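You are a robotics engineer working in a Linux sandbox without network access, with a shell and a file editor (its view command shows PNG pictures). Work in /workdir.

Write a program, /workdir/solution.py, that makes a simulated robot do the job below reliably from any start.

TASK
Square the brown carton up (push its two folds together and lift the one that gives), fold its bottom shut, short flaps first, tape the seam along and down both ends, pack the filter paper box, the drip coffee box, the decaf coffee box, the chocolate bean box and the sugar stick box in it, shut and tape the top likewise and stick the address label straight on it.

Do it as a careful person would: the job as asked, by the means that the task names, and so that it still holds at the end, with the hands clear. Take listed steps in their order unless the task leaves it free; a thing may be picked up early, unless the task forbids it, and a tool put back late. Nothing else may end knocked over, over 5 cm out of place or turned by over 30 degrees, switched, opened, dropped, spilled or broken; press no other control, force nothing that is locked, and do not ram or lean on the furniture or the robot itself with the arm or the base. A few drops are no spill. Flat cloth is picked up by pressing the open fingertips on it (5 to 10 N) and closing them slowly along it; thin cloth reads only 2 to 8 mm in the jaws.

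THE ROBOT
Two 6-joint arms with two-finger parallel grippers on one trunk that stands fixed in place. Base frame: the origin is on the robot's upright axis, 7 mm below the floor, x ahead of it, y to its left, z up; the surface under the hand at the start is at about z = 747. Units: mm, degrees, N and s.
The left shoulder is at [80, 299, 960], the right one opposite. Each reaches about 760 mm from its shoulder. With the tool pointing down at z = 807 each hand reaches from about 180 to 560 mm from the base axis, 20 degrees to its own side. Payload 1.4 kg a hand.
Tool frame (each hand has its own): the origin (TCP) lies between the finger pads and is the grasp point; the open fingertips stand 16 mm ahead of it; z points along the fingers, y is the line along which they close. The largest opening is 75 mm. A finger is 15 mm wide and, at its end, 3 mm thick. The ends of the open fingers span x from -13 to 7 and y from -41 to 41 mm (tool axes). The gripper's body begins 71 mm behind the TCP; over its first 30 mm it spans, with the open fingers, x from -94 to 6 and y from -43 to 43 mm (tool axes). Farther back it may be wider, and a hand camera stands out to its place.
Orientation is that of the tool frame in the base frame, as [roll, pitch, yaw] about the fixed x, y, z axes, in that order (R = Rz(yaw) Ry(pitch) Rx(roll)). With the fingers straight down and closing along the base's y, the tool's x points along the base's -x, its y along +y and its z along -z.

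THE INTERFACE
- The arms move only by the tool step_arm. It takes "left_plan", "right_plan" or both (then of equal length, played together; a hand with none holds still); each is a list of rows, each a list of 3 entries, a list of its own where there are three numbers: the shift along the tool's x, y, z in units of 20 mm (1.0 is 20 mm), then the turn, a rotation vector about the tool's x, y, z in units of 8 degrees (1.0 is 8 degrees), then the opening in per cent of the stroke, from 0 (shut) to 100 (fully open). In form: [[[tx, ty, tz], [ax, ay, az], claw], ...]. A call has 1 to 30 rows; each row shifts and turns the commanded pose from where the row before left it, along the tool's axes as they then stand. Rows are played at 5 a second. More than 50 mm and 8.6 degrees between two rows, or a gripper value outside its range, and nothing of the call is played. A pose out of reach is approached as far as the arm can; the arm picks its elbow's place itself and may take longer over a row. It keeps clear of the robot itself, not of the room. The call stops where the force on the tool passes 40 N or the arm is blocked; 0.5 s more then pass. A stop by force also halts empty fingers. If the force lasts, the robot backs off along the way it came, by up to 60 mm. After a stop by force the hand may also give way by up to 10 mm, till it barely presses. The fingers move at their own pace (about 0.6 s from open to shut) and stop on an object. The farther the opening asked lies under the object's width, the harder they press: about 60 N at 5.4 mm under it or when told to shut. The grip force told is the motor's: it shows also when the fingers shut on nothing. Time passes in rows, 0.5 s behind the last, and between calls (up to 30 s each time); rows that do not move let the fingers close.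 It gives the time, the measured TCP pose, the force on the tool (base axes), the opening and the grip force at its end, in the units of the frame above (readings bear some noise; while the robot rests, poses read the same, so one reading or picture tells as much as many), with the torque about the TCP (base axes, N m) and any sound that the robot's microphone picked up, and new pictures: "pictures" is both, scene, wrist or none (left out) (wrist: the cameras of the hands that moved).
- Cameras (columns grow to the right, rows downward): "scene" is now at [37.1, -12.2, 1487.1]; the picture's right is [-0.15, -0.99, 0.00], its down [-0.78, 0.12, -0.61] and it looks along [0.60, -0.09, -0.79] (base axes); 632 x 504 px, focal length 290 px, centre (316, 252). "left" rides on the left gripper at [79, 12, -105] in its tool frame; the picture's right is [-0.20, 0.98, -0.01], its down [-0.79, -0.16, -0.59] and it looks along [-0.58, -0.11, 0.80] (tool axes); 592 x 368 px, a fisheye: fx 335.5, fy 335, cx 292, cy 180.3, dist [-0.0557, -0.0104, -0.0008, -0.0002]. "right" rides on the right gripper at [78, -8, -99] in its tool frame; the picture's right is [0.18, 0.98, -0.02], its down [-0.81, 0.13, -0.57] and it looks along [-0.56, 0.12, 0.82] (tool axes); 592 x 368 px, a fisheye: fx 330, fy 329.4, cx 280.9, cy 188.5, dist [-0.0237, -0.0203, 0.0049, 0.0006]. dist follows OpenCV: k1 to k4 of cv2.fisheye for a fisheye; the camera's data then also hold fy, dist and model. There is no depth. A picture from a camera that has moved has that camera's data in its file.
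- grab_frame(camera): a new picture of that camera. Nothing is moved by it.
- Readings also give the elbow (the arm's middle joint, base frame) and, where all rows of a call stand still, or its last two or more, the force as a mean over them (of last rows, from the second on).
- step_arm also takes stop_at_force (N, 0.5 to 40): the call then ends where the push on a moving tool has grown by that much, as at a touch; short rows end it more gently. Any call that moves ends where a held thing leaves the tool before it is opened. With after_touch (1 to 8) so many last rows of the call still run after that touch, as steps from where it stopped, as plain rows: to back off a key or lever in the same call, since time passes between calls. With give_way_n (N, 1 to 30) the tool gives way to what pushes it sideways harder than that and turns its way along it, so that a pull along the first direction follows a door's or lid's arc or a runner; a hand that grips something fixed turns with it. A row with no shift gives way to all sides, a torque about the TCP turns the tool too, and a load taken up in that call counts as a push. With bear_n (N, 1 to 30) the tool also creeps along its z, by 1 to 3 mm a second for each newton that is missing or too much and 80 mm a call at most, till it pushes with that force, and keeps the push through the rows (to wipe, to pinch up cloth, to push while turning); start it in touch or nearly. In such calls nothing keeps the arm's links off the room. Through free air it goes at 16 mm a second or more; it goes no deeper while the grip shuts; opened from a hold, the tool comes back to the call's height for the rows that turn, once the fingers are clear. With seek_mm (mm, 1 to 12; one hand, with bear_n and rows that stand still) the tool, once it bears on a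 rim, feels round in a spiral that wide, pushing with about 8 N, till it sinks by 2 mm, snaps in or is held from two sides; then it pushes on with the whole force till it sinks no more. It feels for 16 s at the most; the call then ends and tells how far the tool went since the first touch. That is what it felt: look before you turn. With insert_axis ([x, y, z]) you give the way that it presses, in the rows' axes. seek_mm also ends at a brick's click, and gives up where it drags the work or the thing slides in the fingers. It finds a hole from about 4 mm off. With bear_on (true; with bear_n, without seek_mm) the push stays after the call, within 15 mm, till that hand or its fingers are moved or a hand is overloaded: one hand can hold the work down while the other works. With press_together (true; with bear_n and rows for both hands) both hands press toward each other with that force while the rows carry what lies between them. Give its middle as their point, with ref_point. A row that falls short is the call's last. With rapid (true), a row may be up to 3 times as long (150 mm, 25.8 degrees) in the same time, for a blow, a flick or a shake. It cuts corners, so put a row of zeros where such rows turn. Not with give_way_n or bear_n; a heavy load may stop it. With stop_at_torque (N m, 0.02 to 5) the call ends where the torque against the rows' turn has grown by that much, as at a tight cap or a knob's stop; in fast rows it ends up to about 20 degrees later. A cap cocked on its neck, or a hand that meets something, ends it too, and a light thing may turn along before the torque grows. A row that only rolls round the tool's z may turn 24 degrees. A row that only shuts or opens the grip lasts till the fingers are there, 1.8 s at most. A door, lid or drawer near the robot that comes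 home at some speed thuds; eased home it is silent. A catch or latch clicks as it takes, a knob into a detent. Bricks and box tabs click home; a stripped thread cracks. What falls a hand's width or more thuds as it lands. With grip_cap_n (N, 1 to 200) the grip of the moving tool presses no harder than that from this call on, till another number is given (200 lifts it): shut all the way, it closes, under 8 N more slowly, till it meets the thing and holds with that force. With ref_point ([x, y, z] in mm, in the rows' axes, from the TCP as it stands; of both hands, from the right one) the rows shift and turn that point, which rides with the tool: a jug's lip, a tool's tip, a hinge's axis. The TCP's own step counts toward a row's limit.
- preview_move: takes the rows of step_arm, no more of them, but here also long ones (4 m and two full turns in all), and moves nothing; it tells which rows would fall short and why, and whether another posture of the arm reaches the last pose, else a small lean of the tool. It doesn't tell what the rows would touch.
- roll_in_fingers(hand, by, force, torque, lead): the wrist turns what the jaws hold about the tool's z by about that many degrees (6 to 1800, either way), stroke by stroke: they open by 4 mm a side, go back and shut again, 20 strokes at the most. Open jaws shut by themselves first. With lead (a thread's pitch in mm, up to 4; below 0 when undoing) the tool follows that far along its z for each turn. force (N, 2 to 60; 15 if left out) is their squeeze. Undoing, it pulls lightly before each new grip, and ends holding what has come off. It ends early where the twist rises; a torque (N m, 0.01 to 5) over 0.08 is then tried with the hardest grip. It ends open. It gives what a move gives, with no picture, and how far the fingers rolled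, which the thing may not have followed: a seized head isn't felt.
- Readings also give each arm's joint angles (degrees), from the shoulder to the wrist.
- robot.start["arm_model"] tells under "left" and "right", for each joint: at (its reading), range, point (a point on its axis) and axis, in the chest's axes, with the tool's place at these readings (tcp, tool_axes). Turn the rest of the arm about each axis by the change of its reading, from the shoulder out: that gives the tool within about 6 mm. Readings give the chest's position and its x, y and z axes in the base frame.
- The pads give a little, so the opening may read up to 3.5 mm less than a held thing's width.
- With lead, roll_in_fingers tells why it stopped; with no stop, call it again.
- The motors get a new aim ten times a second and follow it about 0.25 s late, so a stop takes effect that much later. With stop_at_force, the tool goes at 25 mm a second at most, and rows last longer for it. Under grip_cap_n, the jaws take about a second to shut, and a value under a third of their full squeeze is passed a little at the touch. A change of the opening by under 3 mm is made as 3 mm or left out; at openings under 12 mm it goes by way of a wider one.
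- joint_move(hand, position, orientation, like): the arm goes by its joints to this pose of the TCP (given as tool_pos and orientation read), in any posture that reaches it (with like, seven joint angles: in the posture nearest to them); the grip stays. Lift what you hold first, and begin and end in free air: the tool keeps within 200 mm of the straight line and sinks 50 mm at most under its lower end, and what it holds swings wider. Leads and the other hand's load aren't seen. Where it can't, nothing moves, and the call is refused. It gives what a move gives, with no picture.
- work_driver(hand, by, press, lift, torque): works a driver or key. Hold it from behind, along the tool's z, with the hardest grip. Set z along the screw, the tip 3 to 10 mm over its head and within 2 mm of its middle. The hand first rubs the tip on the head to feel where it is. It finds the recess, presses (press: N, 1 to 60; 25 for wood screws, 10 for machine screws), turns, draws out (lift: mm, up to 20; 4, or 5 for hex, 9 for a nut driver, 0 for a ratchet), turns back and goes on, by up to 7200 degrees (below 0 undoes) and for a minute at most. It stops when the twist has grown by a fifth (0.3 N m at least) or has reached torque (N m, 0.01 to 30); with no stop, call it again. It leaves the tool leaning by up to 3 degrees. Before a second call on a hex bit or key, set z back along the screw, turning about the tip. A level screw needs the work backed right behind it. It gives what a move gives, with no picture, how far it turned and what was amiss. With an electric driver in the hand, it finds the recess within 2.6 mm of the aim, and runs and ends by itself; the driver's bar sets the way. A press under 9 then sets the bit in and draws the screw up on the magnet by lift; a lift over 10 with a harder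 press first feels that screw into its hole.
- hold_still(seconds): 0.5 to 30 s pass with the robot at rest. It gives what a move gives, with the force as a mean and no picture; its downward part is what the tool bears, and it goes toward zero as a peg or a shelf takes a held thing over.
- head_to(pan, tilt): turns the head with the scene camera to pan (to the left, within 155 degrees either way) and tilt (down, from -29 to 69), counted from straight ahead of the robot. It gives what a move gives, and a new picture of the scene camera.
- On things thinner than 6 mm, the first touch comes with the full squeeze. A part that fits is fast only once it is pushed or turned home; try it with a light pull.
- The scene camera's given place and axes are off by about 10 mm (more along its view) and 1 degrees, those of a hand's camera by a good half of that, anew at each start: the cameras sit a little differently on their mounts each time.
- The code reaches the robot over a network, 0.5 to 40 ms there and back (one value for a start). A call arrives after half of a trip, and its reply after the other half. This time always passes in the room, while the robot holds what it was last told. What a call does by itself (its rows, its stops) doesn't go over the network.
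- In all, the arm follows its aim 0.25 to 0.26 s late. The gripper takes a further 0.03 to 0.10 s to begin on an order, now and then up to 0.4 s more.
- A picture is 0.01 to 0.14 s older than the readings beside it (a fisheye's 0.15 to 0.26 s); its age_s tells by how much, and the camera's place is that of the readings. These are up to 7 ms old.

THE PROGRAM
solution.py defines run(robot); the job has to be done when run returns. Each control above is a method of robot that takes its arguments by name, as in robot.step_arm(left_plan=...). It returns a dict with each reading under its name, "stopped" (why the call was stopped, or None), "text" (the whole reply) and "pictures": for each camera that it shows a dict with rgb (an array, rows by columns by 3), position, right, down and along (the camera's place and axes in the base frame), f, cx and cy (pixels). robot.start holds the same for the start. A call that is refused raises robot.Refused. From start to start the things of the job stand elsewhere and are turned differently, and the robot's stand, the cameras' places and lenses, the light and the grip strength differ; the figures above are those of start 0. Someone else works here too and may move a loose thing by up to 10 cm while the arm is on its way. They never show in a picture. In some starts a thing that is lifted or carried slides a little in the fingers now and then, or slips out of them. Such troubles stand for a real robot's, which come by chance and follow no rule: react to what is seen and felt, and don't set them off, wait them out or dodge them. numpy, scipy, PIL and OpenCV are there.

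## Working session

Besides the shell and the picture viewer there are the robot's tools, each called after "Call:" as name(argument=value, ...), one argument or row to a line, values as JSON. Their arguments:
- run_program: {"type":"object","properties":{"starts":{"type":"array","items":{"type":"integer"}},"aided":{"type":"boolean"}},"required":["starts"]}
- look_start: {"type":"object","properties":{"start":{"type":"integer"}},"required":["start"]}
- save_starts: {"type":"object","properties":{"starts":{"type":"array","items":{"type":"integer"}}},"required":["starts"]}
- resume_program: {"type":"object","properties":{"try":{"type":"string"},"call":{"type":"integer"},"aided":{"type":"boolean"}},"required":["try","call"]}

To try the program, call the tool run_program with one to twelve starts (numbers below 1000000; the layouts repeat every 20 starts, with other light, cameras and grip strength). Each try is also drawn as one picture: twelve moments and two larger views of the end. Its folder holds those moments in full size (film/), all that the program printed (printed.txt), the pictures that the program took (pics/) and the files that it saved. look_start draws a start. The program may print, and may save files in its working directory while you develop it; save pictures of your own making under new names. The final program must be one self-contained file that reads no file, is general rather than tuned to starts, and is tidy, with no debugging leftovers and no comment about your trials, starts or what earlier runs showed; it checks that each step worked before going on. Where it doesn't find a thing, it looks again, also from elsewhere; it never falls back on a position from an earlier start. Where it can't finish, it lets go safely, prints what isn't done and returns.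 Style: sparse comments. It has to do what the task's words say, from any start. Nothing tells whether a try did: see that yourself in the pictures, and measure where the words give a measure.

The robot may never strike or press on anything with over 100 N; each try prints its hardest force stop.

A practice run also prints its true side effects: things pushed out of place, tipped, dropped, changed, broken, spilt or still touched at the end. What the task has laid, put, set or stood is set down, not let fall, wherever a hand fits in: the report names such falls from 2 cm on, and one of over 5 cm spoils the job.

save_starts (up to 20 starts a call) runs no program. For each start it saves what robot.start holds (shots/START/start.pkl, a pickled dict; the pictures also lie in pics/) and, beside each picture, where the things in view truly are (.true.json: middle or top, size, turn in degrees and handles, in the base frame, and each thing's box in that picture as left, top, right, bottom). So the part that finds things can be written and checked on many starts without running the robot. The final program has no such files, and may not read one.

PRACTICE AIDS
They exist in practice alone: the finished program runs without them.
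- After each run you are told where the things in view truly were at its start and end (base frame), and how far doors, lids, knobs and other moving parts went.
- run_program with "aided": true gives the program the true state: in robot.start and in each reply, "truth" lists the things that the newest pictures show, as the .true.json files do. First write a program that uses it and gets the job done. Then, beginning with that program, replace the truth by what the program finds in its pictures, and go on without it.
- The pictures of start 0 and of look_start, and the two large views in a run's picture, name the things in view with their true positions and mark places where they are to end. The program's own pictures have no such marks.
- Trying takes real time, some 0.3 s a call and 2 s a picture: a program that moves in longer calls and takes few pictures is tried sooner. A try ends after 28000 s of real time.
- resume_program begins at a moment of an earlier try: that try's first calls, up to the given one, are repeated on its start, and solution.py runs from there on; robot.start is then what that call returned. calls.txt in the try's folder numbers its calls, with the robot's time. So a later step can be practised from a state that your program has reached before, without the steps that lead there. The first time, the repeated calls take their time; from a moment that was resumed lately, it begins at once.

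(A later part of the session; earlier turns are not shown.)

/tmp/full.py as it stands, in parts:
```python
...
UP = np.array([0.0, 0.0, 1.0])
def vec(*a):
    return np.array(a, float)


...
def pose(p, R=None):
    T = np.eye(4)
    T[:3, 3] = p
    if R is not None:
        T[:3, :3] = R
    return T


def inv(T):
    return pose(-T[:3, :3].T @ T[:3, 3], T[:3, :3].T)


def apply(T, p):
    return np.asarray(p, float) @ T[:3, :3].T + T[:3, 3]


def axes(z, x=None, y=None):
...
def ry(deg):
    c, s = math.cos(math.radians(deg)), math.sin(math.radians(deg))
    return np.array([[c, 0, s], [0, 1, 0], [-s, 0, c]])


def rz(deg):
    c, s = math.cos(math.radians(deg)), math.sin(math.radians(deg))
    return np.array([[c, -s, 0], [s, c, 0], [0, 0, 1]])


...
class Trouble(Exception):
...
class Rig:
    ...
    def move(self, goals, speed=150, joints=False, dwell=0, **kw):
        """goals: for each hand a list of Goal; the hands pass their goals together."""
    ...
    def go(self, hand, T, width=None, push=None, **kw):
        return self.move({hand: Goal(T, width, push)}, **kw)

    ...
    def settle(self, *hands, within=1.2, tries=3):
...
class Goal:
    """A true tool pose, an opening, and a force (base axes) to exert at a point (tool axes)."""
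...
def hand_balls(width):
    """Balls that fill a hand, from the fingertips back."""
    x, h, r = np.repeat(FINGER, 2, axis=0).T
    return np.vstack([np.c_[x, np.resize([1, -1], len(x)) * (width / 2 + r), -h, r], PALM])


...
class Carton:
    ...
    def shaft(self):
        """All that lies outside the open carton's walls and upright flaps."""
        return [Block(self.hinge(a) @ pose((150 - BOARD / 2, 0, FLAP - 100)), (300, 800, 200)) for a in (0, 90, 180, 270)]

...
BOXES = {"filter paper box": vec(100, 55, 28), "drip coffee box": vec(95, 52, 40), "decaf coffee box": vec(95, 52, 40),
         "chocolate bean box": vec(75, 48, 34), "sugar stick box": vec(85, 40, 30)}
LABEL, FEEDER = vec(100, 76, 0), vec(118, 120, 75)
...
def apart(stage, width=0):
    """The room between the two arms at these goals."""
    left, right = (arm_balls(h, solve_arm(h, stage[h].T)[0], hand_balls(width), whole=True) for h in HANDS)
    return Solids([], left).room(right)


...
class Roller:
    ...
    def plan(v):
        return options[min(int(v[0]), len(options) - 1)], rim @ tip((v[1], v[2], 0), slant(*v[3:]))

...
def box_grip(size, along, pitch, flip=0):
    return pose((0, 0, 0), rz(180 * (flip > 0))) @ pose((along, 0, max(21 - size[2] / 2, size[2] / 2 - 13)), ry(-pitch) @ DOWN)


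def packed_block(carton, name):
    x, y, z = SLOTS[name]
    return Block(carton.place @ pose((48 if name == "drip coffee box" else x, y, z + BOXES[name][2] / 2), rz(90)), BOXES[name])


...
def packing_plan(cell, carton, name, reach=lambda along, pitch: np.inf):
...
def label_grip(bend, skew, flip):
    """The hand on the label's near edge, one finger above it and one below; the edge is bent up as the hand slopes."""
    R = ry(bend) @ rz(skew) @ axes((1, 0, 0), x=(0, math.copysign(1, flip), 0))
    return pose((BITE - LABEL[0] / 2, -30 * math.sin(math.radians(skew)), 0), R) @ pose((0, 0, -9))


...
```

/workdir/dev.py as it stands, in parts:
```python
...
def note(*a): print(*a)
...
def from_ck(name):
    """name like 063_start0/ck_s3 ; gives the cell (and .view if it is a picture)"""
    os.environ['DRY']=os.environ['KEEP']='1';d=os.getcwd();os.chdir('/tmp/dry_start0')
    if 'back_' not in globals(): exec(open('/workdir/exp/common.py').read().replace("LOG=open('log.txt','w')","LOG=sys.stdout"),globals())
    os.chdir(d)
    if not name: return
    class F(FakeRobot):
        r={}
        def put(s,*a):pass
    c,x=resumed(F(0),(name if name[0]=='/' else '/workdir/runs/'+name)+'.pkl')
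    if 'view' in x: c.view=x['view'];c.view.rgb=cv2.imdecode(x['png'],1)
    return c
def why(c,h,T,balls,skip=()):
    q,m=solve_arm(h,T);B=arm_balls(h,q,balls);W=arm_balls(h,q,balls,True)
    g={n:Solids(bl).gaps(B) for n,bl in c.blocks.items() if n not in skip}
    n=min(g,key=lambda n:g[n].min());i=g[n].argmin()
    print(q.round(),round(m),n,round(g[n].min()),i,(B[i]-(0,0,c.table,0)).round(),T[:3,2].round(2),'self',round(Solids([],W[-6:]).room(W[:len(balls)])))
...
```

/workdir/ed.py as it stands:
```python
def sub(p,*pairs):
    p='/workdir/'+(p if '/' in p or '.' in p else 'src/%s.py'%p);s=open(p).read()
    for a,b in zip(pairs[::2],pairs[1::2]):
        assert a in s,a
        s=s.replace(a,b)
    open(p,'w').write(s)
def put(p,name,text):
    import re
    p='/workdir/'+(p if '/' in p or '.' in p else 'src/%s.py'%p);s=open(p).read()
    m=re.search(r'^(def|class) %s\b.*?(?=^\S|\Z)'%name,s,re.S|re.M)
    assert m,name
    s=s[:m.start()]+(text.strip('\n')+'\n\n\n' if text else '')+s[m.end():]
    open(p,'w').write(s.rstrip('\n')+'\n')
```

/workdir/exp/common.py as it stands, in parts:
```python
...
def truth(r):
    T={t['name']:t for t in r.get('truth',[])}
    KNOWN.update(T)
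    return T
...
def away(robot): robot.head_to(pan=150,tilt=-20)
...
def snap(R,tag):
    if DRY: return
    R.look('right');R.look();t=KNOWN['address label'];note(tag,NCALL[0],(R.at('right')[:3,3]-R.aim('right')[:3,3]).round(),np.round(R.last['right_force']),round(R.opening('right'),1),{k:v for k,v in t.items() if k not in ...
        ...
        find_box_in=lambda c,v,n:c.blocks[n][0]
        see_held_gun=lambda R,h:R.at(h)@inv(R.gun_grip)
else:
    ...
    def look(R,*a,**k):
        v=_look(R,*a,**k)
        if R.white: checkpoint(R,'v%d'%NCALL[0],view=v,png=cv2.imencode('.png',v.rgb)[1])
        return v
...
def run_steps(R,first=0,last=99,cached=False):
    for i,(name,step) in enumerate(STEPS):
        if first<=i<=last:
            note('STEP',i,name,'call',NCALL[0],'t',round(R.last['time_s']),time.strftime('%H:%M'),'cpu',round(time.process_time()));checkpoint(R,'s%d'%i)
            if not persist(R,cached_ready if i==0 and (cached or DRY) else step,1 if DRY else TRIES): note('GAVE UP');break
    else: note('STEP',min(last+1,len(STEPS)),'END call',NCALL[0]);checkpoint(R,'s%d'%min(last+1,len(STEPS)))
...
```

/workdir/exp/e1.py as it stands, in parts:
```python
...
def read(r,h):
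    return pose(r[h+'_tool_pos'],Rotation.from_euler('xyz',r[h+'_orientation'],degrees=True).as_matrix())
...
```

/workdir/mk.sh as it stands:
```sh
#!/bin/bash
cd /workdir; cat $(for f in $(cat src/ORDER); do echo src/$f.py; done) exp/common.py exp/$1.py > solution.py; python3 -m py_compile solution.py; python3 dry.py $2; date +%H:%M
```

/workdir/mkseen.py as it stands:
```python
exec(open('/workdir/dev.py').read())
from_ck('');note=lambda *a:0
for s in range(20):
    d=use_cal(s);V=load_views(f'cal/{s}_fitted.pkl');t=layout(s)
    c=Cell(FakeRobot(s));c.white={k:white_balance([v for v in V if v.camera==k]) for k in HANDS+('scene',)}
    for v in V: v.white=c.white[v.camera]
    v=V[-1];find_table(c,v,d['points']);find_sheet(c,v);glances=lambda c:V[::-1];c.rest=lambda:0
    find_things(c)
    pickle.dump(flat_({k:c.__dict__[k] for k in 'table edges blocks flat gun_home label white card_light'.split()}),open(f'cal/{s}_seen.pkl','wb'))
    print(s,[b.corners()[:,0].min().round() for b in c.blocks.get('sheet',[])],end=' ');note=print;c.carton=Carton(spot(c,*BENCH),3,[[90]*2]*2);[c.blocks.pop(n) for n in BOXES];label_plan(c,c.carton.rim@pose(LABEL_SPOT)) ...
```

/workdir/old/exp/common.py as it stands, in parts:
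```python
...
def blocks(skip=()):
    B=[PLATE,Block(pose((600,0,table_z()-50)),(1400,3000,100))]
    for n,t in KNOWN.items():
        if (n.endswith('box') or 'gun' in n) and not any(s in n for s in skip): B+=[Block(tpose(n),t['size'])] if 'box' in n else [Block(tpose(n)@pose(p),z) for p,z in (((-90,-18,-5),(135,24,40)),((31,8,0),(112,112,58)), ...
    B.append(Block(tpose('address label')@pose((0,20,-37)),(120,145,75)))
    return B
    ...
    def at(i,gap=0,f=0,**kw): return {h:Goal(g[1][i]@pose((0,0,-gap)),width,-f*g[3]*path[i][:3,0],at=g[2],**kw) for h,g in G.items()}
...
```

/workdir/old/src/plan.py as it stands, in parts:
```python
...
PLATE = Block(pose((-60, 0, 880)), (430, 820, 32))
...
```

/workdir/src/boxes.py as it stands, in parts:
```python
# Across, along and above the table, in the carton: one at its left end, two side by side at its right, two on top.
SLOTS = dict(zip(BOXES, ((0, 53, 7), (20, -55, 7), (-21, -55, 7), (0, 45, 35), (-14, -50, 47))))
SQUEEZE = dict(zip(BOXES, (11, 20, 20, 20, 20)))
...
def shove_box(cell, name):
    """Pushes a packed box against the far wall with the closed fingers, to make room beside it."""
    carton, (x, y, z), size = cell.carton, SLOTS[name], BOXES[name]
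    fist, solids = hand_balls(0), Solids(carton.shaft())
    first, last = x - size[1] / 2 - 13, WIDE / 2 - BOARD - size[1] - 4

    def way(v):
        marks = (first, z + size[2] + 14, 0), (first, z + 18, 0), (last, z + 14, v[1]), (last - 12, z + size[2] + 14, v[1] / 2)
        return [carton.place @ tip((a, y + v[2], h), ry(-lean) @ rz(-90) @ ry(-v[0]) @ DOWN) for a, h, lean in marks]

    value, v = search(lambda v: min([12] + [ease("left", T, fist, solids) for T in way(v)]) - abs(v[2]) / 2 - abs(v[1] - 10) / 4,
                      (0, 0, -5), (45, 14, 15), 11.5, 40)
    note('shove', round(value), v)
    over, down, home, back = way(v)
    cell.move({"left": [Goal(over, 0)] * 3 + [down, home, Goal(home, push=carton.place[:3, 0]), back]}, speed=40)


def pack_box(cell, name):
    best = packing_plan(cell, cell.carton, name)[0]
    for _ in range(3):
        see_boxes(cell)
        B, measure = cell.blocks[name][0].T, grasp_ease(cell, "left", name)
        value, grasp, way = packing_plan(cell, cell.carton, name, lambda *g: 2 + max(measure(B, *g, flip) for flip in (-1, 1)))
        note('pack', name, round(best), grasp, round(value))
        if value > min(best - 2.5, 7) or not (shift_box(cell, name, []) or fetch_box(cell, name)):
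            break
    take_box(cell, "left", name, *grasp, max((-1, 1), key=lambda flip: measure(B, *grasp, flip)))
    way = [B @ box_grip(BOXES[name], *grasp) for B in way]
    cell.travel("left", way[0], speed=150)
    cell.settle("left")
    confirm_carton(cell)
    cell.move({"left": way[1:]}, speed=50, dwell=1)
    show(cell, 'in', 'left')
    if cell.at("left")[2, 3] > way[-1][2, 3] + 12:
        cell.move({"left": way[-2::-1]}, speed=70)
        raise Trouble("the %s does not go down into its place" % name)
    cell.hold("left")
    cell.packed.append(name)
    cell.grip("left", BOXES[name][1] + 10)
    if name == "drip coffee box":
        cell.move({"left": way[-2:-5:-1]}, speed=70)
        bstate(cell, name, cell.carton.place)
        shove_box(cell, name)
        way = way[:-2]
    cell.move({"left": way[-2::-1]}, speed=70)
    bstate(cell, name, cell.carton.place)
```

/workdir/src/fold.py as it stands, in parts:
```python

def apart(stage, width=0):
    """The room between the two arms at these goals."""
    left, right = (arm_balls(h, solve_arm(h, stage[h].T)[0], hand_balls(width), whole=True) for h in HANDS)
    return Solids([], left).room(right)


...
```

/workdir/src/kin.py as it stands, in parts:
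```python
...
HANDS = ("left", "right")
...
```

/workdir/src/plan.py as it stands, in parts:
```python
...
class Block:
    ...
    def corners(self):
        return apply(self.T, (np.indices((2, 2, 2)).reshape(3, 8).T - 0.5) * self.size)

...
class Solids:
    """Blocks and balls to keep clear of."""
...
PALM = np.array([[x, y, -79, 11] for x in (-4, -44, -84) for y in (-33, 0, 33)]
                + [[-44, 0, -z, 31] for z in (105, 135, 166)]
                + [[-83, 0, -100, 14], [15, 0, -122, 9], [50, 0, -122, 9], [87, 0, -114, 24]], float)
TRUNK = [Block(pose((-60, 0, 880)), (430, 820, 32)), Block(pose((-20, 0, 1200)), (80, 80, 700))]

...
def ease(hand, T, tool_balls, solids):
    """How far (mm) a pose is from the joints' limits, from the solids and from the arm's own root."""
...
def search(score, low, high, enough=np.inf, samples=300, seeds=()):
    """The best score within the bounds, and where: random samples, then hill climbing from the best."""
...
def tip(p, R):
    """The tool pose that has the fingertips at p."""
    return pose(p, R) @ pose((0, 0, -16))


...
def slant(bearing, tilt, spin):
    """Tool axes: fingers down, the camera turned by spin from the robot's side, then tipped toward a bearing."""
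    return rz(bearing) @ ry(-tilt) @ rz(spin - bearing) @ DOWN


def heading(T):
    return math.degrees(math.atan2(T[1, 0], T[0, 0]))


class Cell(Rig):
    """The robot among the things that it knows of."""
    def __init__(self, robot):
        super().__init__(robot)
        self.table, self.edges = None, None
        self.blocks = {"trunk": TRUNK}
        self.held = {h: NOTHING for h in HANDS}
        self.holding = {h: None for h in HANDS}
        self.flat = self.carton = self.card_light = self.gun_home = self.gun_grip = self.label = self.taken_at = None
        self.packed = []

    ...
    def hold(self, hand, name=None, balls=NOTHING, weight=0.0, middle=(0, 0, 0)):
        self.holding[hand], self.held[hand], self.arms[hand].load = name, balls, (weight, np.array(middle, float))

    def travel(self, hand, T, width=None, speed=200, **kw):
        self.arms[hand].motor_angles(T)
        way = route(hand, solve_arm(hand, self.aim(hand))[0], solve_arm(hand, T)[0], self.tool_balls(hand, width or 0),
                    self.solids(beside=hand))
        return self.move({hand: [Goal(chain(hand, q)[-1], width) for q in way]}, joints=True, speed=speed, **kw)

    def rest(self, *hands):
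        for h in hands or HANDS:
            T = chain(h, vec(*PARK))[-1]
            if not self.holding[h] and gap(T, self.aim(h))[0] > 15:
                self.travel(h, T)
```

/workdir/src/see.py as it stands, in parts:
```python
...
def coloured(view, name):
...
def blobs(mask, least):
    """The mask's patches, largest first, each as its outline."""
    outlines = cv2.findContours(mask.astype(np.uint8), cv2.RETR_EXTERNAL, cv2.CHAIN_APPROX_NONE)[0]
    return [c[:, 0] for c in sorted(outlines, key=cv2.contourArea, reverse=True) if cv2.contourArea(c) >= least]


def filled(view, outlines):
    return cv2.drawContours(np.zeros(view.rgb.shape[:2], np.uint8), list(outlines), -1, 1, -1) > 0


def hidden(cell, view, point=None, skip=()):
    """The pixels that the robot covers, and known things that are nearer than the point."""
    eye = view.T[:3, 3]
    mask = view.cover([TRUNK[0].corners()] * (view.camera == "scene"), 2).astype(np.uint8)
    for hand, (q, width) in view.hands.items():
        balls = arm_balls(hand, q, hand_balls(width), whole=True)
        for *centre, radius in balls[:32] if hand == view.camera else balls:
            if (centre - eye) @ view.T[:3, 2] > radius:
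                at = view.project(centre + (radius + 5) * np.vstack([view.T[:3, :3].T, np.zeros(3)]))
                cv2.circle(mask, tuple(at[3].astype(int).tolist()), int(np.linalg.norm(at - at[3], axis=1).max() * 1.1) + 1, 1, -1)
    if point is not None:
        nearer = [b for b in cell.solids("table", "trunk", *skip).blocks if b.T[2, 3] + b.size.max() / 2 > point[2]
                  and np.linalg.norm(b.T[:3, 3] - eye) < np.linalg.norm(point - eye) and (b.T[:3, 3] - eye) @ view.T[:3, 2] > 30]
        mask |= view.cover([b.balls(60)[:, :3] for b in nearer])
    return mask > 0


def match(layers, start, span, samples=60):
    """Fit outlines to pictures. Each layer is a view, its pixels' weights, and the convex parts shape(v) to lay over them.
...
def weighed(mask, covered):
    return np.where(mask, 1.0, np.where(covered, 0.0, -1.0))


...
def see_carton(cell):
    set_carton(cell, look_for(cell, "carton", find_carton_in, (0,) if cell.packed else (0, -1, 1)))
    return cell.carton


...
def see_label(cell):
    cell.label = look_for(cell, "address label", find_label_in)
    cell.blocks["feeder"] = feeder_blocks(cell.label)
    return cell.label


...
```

View /workdir/v/a.png

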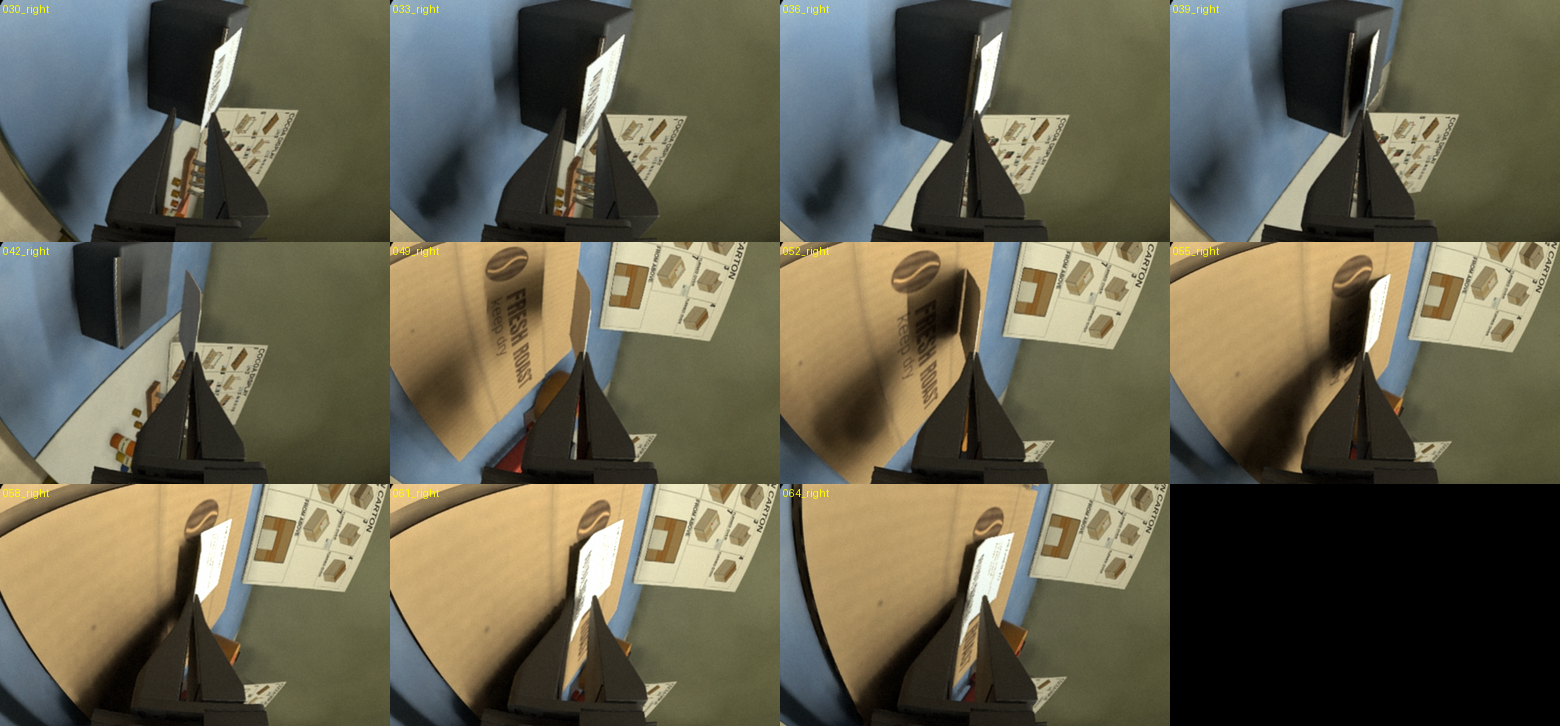

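```bash
cd /workdir && cat > dbg2.py <<'E'
exec(open('/workdir/dev.py').read())
c=from_ck('065_start0/ck_a')
T=c.label@pose((-30,0,0))@label_grip(20,4.6,0.4)
why(c,'right',T,hand_balls(24),('feeder','table'))
E
python3 dbg2.py; for s in $(seq 0 19); do [ -f /tmp/dryout$s.txt ] && echo $s $(grep -E "STEP" /tmp/dry_start$((1000+s))/log.txt | tail -1 | cut -c1-30) $(grep -E "TROUBLE" /tmp/dry_start$((1000+s))/log.txt | head -1) $(grep -E "Error" /tmp/dryout$s.txt); done
```

```text
[-68.  31. 167. -60.  29.  48.] 8 trunk 3 47 [ 182. -342.  119.   24.] [ 0.9  0.  -0.3] self 70
0 STEP 11 END call 360
1 STEP 11 END call 358
2 STEP 11 END call 356
3 STEP 7 pack the boxes call 184
4 STEP 3 turn its bottom up call
```

```bash
cd /workdir && pkill -f dryall; pkill xargs; pkill -f dry.py; grep -v -e "t=" -e "^(" /tmp/dry_start1003/log.txt | cut -c1-130 | head -70
```

```text
STEP 0 look the table over call 0 t 0 04:42 cpu 0
STEP 1 make room call 2 t 4 04:42 cpu 0
shift decaf coffee box left 25 [ 17.9   6.    1.   11.4  -1.    0.  440.  530.  -50. ]
  hover [0. 0. 0.] 0
shift sugar stick box None -1 None
shift filter paper box None -1 None
drag sugar stick box left [-37.   4.   0.]
shift sugar stick box left 14 [ 26.  -25.    0.8 -12.    1.   -1.6 514.1 419.5 103.1]
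  hover [0. 0. 0.] 0
shift filter paper box None -1 None
left [('filter paper box', np.False_)]
STEP 2 square the carton call 23 t 62 04:42 cpu 14
square 14 [-109.   -0.   10.   -0.  -35.   15.   44.    0.]
{'left': np.float64(0.021302172469404468), 'right': np.float64(0.9763785075933811)}
STEP 3 turn its bottom up call 46 t 125 04:42 cpu 17
hug [410.  91.] 8 15
STEP 4 fold the bottom call 63 t 180 04:42 cpu 19
flap 90.0 24 [14. -0. 48.]
flap -90.0 25 [12.  0. 55.]
flap 0 22 [-10.   9.  50.  27.]
flap 180 25 [64. 60.]
flap 0 22 [-10.   9.  50.  27.]
flap 180 25 [64. 60.]
STEP 5 tape the bottom call 82 t 255 04:42 cpu 22
steady 50 100 [  8.7 -40.7 -38.1  96.4  24.4 163. ]
50
STEP 6 turn it top up call 147 t 412 04:42 cpu 23
hug [462. 135.] -2 1
hug [430.  65.] 4 1
hug [425.  40.] 1 1
hug [430.  90.] 7 4
hug [420.  15.] -2 11
hug [423.  15.] -2 11
stand left 4 [ 4.2 66.2 22. ]
shift filter paper box None -1 None
drag filter paper box left [-169.  -93.    0.]
shift filter paper box left 15 [-17.5   7.4   0.7   1.9  -0.9   2.7 345.8 365.5  -1.4]
  hover [0. 0. 0.] 0
left []
STEP 7 pack the boxes call 184 t 525 04:43 cpu 54
pack filter paper box 7 [38.5 -8.9] 7
  hover [0. 0. 0.] 0
pack drip coffee box 8 [11.6 38.8] 8
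  hover [0. 0. 0.] 0
shove 3 [27.6 10.   0.1]
pack decaf coffee box 7 [ 8.9 36.9] 7
  hover [0. 0. 0.] 0
pack chocolate bean box 10 [  0.7 -19.6] 10
  hover [0. 0. 0.] 0
```

```bash
cd /workdir && cat > src/label.py <<'E'


LABEL_SPOT = vec(-15, 0, 0)


def label_grip(bend, skew, flip):
    """The hand on the label's near edge, one finger above it and one below; the edge is bent up as the hand slopes."""
    R = ry(bend) @ rz(skew) @ axes((1, 0, 0), x=(0, math.copysign(1, flip), 0))
    return pose((7 - LABEL[0] / 2, -30 * math.sin(math.radians(skew)), 0), R) @ pose((0, 0, -9))


def label_plan(cell):
    balls, others = hand_balls(24), cell.solids("carton")
    solids, target = Solids(cell.solids("feeder").blocks + cell.blocks["feeder"][:1]), cell.carton.rim @ pose(LABEL_SPOT)

    def score(v):
        taking, laying = label_grip(v[0], *v[2:]), label_grip(*v[1:])
        room = [ease("right", cell.label @ pose(p) @ taking, balls[8:], solids) for p in ((0, 0, 0), (-30, 0, 0), (-20, 0, 100))]
        room += [ease("right", target @ pose(p) @ laying, balls, others) - 15 for p in ((0, 0, 0), (18, 0, 90), (-35, 0, 10))]
        return min([10] + room) - abs(v[0] - 20) / 10 - abs(v[1] - 28) / 5 - abs(v[2]) / 15

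    value, v = search(score, (5, 20, -70, -1), (65, 50, 70, 1), 9.8, 300)
    note('label plan', round(value), v)
    return v


def take_label(cell, grip):
    cell.travel("right", cell.label @ pose((-30, 0, 0)) @ grip, 24)
    cell.go("right", cell.label @ grip, speed=30)
    cell.settle("right")
    cell.grip("right", 0, grip_cap_n=25)
    cell.hold("right", "label", np.array([[0, 0, 60, 60]]))
    cell.move({"right": [cell.label @ pose(p) @ grip for p in ((-5, 0, 25), (-20, 0, 100))]}, speed=30)
    snap(cell, 'off')


def see_held_label(cell, expected):
    """How the label has shifted and turned in the fingers."""
    view = cell.look()
    v, quality, _ = match([(view, weighed(filled(view, blobs(coloured(view, "sheet"), 100)), hidden(cell, view)),
                            lambda v: [Block(expected @ pose((*v[:2], 0), rz(v[2])), LABEL).corners()])], (0, 0, 0), (12, 25, 25))
    note('  held label', v, round(quality, 2))
    return pose((*v[:2], 0), rz(v[2])) if quality > 0.6 else None


def pinning_hand(cell, target, beside):
    """How the left hand stands to press on the label, clear of the right one."""
    balls, solids = hand_balls(0), cell.solids("carton")

    def score(v):
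        stages = [{"left": Goal(target @ tip((x, 0, z), slant(*v))), "right": Goal(beside)} for x in (-15, 42) for z in (0, 40)]
        return min([20] + [min(apart(s, 12) - 12, ease("left", s["left"].T, balls, solids)) for s in stages]) - v[1] / 10

    value, v = search(score, (-150, 0, -120), (30, 40, 120), 19, 100)
    note('pin', round(value), v)
    return slant(*v)


def lay_label(cell, bend, *style):
    grip = label_grip(bend, *style)
    cell.travel("right", cell.carton.rim @ pose(LABEL_SPOT + (0, 0, 85)) @ grip, speed=120)
    cell.settle("right")
    slip = see_held_label(cell, cell.at("right") @ inv(label_grip(-9, *style)))
    if slip is None:
        cell.hold("right")
        raise Trouble("the label is not seen in the hand")
    target = see_carton(cell).rim @ pose(LABEL_SPOT)

    def right(x, z):
        return target @ pose((x, 0, z)) @ inv(slip) @ grip

    def left(x, y, z=0, force=0):
        return Goal(target @ tip((x, y, z), pinning), 0, -force * UP)

    pinning = pinning_hand(cell, target, right(0, 4))
    snap(cell, 'over')
    cell.go("right", right(18, 68), speed=40)
    cell.settle("right")
    cell.move({"right": [right(6, 30), right(0, 5)]}, speed=30)
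    cell.settle("right", within=2)
    snap(cell, 'laid')
    cell.hold("right")
    cell.travel("left", left(30, 0, 40).T, 0)
    cell.move({"left": [left(x, 0, *a) for x in (35, 12, -12) for a in ((12,), (0,), (0, 9), (0, 9), (0,), (12,))][:-2]}, speed=40, dwell=2)
    cell.label_laid = True
    snap(cell, 'pinned')
    cell.grip("right", 12)
    cell.go("right", right(-35, 12), speed=20)
    snap(cell, 'away')
    cell.rest("right")
    cell.move({"left": [left(-12, 0), left(-12, 0, 12)]}, speed=40)


def rub_label(cell):
    target = cell.carton.rim @ pose(LABEL_SPOT)

    def dab(x, z=0, force=0):
        return Goal(target @ tip((x, 0, z), slant(-25, 12, 0)), 44, -force * UP)

    cell.travel("left", dab(0, 20).T, 44)
    cell.move({"left": [dab(x, *a) for x in (0, 21, 42, -21, -42) for a in ((12,), (0,), (0, 9), (0, 9), (0,), (12,))]}, speed=50)
    cell.rest()
    snap(cell, 'done')


def stick_label(cell):
    if not cell.label_laid:
        if not cell.holding["right"]:
            see_label(cell)
            see_carton(cell)
            bend, *cell.label_style = label_plan(cell)
            take_label(cell, label_grip(bend, *cell.label_style[1:]))
        lay_label(cell, *cell.label_style)
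    rub_label(cell)
    found = see_held_label(cell, see_carton(cell).rim @ pose(LABEL_SPOT))
    if found is None or abs(heading(found)) > 8:
        raise Trouble("the label is not seen straight on the carton")
E
python3 - <<'E'
from ed import *
sub('src/plan.py','''TRUNK = [Block(pose((-60, 0, 880)), (430, 820, 32)), Block''','''PLATE = Block(pose((-60, 0, 880)), (420, 820, 24))
TRUNK = [Block(PLATE.T, PLATE.size + (38, 28, 36)), Block''','self.packed = []','self.packed, self.label_style, self.label_laid = [], None, False')
sub('src/see.py','TRUNK[0].corners()','PLATE.corners()')
sub('exp/common.py','''        see_held_gun=''','''        see_held_label=lambda *a:np.eye(4)
        see_held_gun=''')
E
sed -i 's/see_held_label/label_offset/g; s/How the label has shifted and turned in the fingers./How the label lies shifted and turned from where it is expected./' src/label.py exp/common.py
cat > dbg2.py <<'E'
exec(open('/workdir/dev.py').read())
c=from_ck('/tmp/dry_start1000/ck_s8');C=c.carton
for name in BOXES:
    val,g,way=packing_plan(c,C,name);print(name,val,g)
    c.blocks={'s%d'%i:[b] for i,b in enumerate(C.shaft())};c.blocks.update({n:[packed_block(C,n)] for n in list(BOXES)[:list(BOXES).index(name)]})
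    for B in way[::-1][:6:1]:
        print('   ',apply(inv(C.place),B[:3,3]).round(),round(Solids(C.shaft()).room(Block(B,BOXES[name]).balls(200))),end=' ');why(c,'left',B@box_grip(BOXES[name],*g),hand_balls(BOXES[name][1]+4))
    if name.startswith('decaf'):break
E
python3 dbg2.py | sed 's/  */ /g'
```

```text
filter paper box 6.657504275908085 [39. -8.6]
 [ 0. 53. 27.] 7 [ 31. 43. 98. 33. 103. -60.] 57 s1 3 47 [434. 219. 156. 24.] [ 0.2 0.1 -1. ] self 227
 [ 0. 53. 42.] 7 [ 31. 41. 97. 36. 103. -60.] 55 s1 3 47 [434. 219. 171. 24.] [ 0.2 0.1 -1. ] self 225
 [-3. 50. 72.] 10 [ 30. 43. 83. 54. 99. -61.] 36 s3 10 44 [449. 49. 165. 14.] [ 0.1 0.1 -1. ] self 207
 [ -6. 46. 101.] 14 [ 29. 49. 66. 74. 95. -63.] 17 s3 11 39 [459. 47. 174. 11.] [-0.1 0.1 -1. ] self 185
 [ -7. 44. 131.] 16 [ 29. 53. 53. 87. 93. -64.] 3 s3 9 30 [501. 45. 178. 12.] [-0.2 0.1 -1. ] self 162
 [ -5. 44. 160.] 16 [ 30. 44. 61. 80. 96. -62.] 10 s3 32 30 [497. 45. 214. 12.] [-0. 0.1 -1. ] self 170Traceback (most recent call last):
  File "/workdir/dbg2.py", line 4, in <module>
    val,g,way=packing_plan(c,C,name);print(name,val,g)
              ~~~~~~~~~~~~^^^^^^^^^^
  File "<string>", line 31, in packing_plan
KeyError: 'table'
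```

```bash
cd /workdir && sed -i "s/    c.blocks={'s%d'%i:\[b\] for i,b in enumerate(C.shaft())};/    c.blocks={'table':c.blocks['table'],**{'s%d'%i:[b] for i,b in enumerate(C.shaft())}};/; s/for name in BOXES:/for name in list(BOXES)[1:]:/" dbg2.py; python3 dbg2.py | sed 's/  */ /g'
```

```text
drip coffee box 8.391496786972576 [15.2 41.3]
 [ 20. -55. 28.] 8 [ 21. 44. 95. 23. 52. -65.] 49 s0 4 24 [519. 97. 85. 13.] [ 0. -0.7 -0.8] self 234
 [ 20. -55. 43.] 8 [ 21. 42. 95. 25. 52. -65.] 49 s0 4 24 [519. 97. 100. 13.] [ 0. -0.7 -0.8] self 232
 [ 13. -53. 74.] 9 [ 21. 37. 97. 27. 52. -65.] 50 s3 6 31 [424. 44. 179. 12.] [ 0. -0.7 -0.8] self 231
 [ 7. -51. 104.] 11 [ 21. 31. 98. 30. 53. -65.] 50 s1 12 47 [468. 209. 139. 24.] [ 0.1 -0.7 -0.8] self 229
 [ 2. -50. 134.] 13 [ 22. 27. 97. 34. 53. -65.] 51 s1 10 47 [462. 211. 169. 24.] [ 0.1 -0.7 -0.8] self 226
 [ 1. -50. 164.] 13 [ 22. 25. 93. 40. 53. -65.] 50 s1 18 47 [462. 211. 199. 24.] [ 0.1 -0.7 -0.8] self 221
decaf coffee box 8.328682549602213 [15.8 41.4]
 [-21. -55. 29.] 8 [ 22. 41. 100. 26. 50. -63.] 47 s3 4 31 [405. 43. 140. 12.] [-0.1 -0.7 -0.8] self 232
 [-21. -55. 44.] 8 [ 22. 39. 99. 29. 50. -63.] 47 s3 4 31 [405. 43. 155. 12.] [-0.1 -0.7 -0.8] self 230
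 [ -5. -53. 74.] 10 [ 22. 35. 98. 29. 51. -64.] 49 s3 7 31 [412. 45. 182. 12.] [-0. -0.7 -0.8] self 230
 [ 12. -51. 104.] 12 [ 21. 32. 97. 30. 53. -66.] 50 s1 12 47 [473. 209. 139. 24.] [ 0.1 -0.7 -0.8] self 229
 [ 22. -49. 134.] 13 [ 21. 30. 94. 33. 53. -66.] 51 s1 10 47 [481. 210. 169. 24.] [ 0.1 -0.7 -0.7] self 227
 [ 15. -49. 165.] 13 [ 21. 29. 86. 45. 52. -66.] 46 s1 18 47 [477. 210. 199. 24.] [ 0. -0.7 -0.8] self 217
```

```bash
cd /workdir && python3 - <<'E'
from ed import *
sub('src/boxes.py','(20, -55, 7), (-21, -55, 7)','(15, -55, 7), (-17, -55, 7)','BOXES[name][1] + 10)','BOXES[name][1] + 8)',
'(first, z + size[2] + 14, 0), (first, z + 18, 0)','(first, z + size[2] + 14, -3), (first, z + 18, -3)','(45, 14, 15), 11.5, 40','(50, 14, 15), 11.5, 60')
E
python3 mkseen.py > /dev/null; cat > exp/full.py <<'E'
def run(robot):
    R=Cell(robot);truth(robot.start)
    try: run_steps(R)
    except Exception: note('CRASH',traceback.format_exc()[-900:])
    away(robot)
E
./mk.sh full 1 | tail -8; grep -E "^(pack|shove)" /tmp/dry_start1/log.txt
```

```text
label plan 6 [55.4 28.1 -0.8 -0.9]
pin -1 [-87.8   5.1   3.2]
TROUBLE the right arm finds no free way stick_label:2311 lay_label:2288 rest:825 travel:817
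GAVE UP
GAVE UP
Trouble: the right arm finds no free way.
dry ok
04:45
pack filter paper box 6 [39.  -7.9] 6
pack drip coffee box 9 [29.2 44.2] 0
pack drip coffee box 9 [14.7 40.8] 9
shove 3 [28.2  9.8 -0.8]
pack decaf coffee box 8 [12.8 39.4] 8
pack chocolate bean box 10 [  3.3 -18.8] 10
pack sugar stick box 11 [11.3 40.5] 11Traceback (most recent call last):
  File "/workdir/mkseen.py", line 10, in <module>
    print(s,[b.corners()[:,0].min().round() for b in c.blocks.get('sheet',[])],end=' ');note=print;c.carton=Carton(spot(c,*BENCH),3,[[90]*2]*2);[c.blocks.pop(n) for n in BOXES];label_plan(c,c.carton.rim@pose(LABEL_SPOT));note=lambda *a:0
                                                                                                                                                                                 ~~~~~~~~~~^^^^^^^^^^^^^^^^^^^^^^^^^^^^^^^^^
TypeError: label_plan() takes 1 positional argument but 2 were given
```

```bash
cd /workdir && python3 - <<'E'
from ed import *
sub('src/fold.py','def apart(stage, width=0):','def apart(stage, balls=PALM):','hand_balls(width), whole=True) for h in HANDS)','balls, whole=True) for h in HANDS)')
sub('src/label.py','''        return min([20] + [min(apart(s, 12) - 12, ease("left", s["left"].T, balls, solids)) for s in stages]) - v[1] / 10''',
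'''        room = [min(apart(s) - 35, 2 * apart(s, balls), ease("left", s["left"].T, balls, solids)) for s in stages]
        return min(20, *room) - v[1] / 10''','(-150, 0, -120), (30, 40, 120), 19, 100','(-180, 0, -180), (30, 45, 180), 19, 200',
'''    cell.rest("right")
    cell.move({"left": [left(-12, 0), left(-12, 0, 12)]}, speed=40)''','''    cell.move({"left": [left(-12, 0), left(-12, 0, 12), left(30, 0, 40)]}, speed=40)
    cell.rest()''')
E
sed -i 's/label_plan(c,c.carton.rim@pose(LABEL_SPOT))/label_plan(c)/' mkseen.py; python3 mkseen.py | sed 's/.*plan//' | tr '\n' ' ';./mk.sh full 1 | tail -8
```

```text
 7 [49.7 28.   0.6 -0.4]  6 [54.4 28.4 -2.1 -0.4]  8 [38.2 30.2 -0.2 -0.2]  9 [21.3 29.9 -0.1 -0.1]  -3 [61.3 25.7 39.7  1. ]  9 [26.9 29.1 -0.7 -0.2]  6 [57.  28.1  0.6 -0.8]  8 [36.4 29.3 -1.8 -0.7]  6 [57.2 29.8 -0.1 -0.6]  2 [37.8 25.3 37.3  0.5]  -1 [35.  28.2 34.1  0.7]  10 [22.9 28.   0.  -1. ]  6 [23.6 25.9 47.2  0.1]  -2 [39.9 24.4 41.4  0.7]  9 [32.4 28.3 -0.5 -0.5]  8 [38.3 28.1 -1.2 -0.9]  10 [20.1 29.6  0.  -1. ]  9 [29.2 28.   0.  -0.3]  6 [24.2 24.4 44.6  1. ]  10 [23.  28.1  0.  -0.3] 50
STEP 10 stick the label on call 340 t 935 04:48 cpu 69
label plan 6 [54.4 28.4 -2.1 -0.4]
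pin 12 [-87.7   3.2  57.1]
STEP 11 END call 360
STEP 11 END call 360
dry ok
04:48
```

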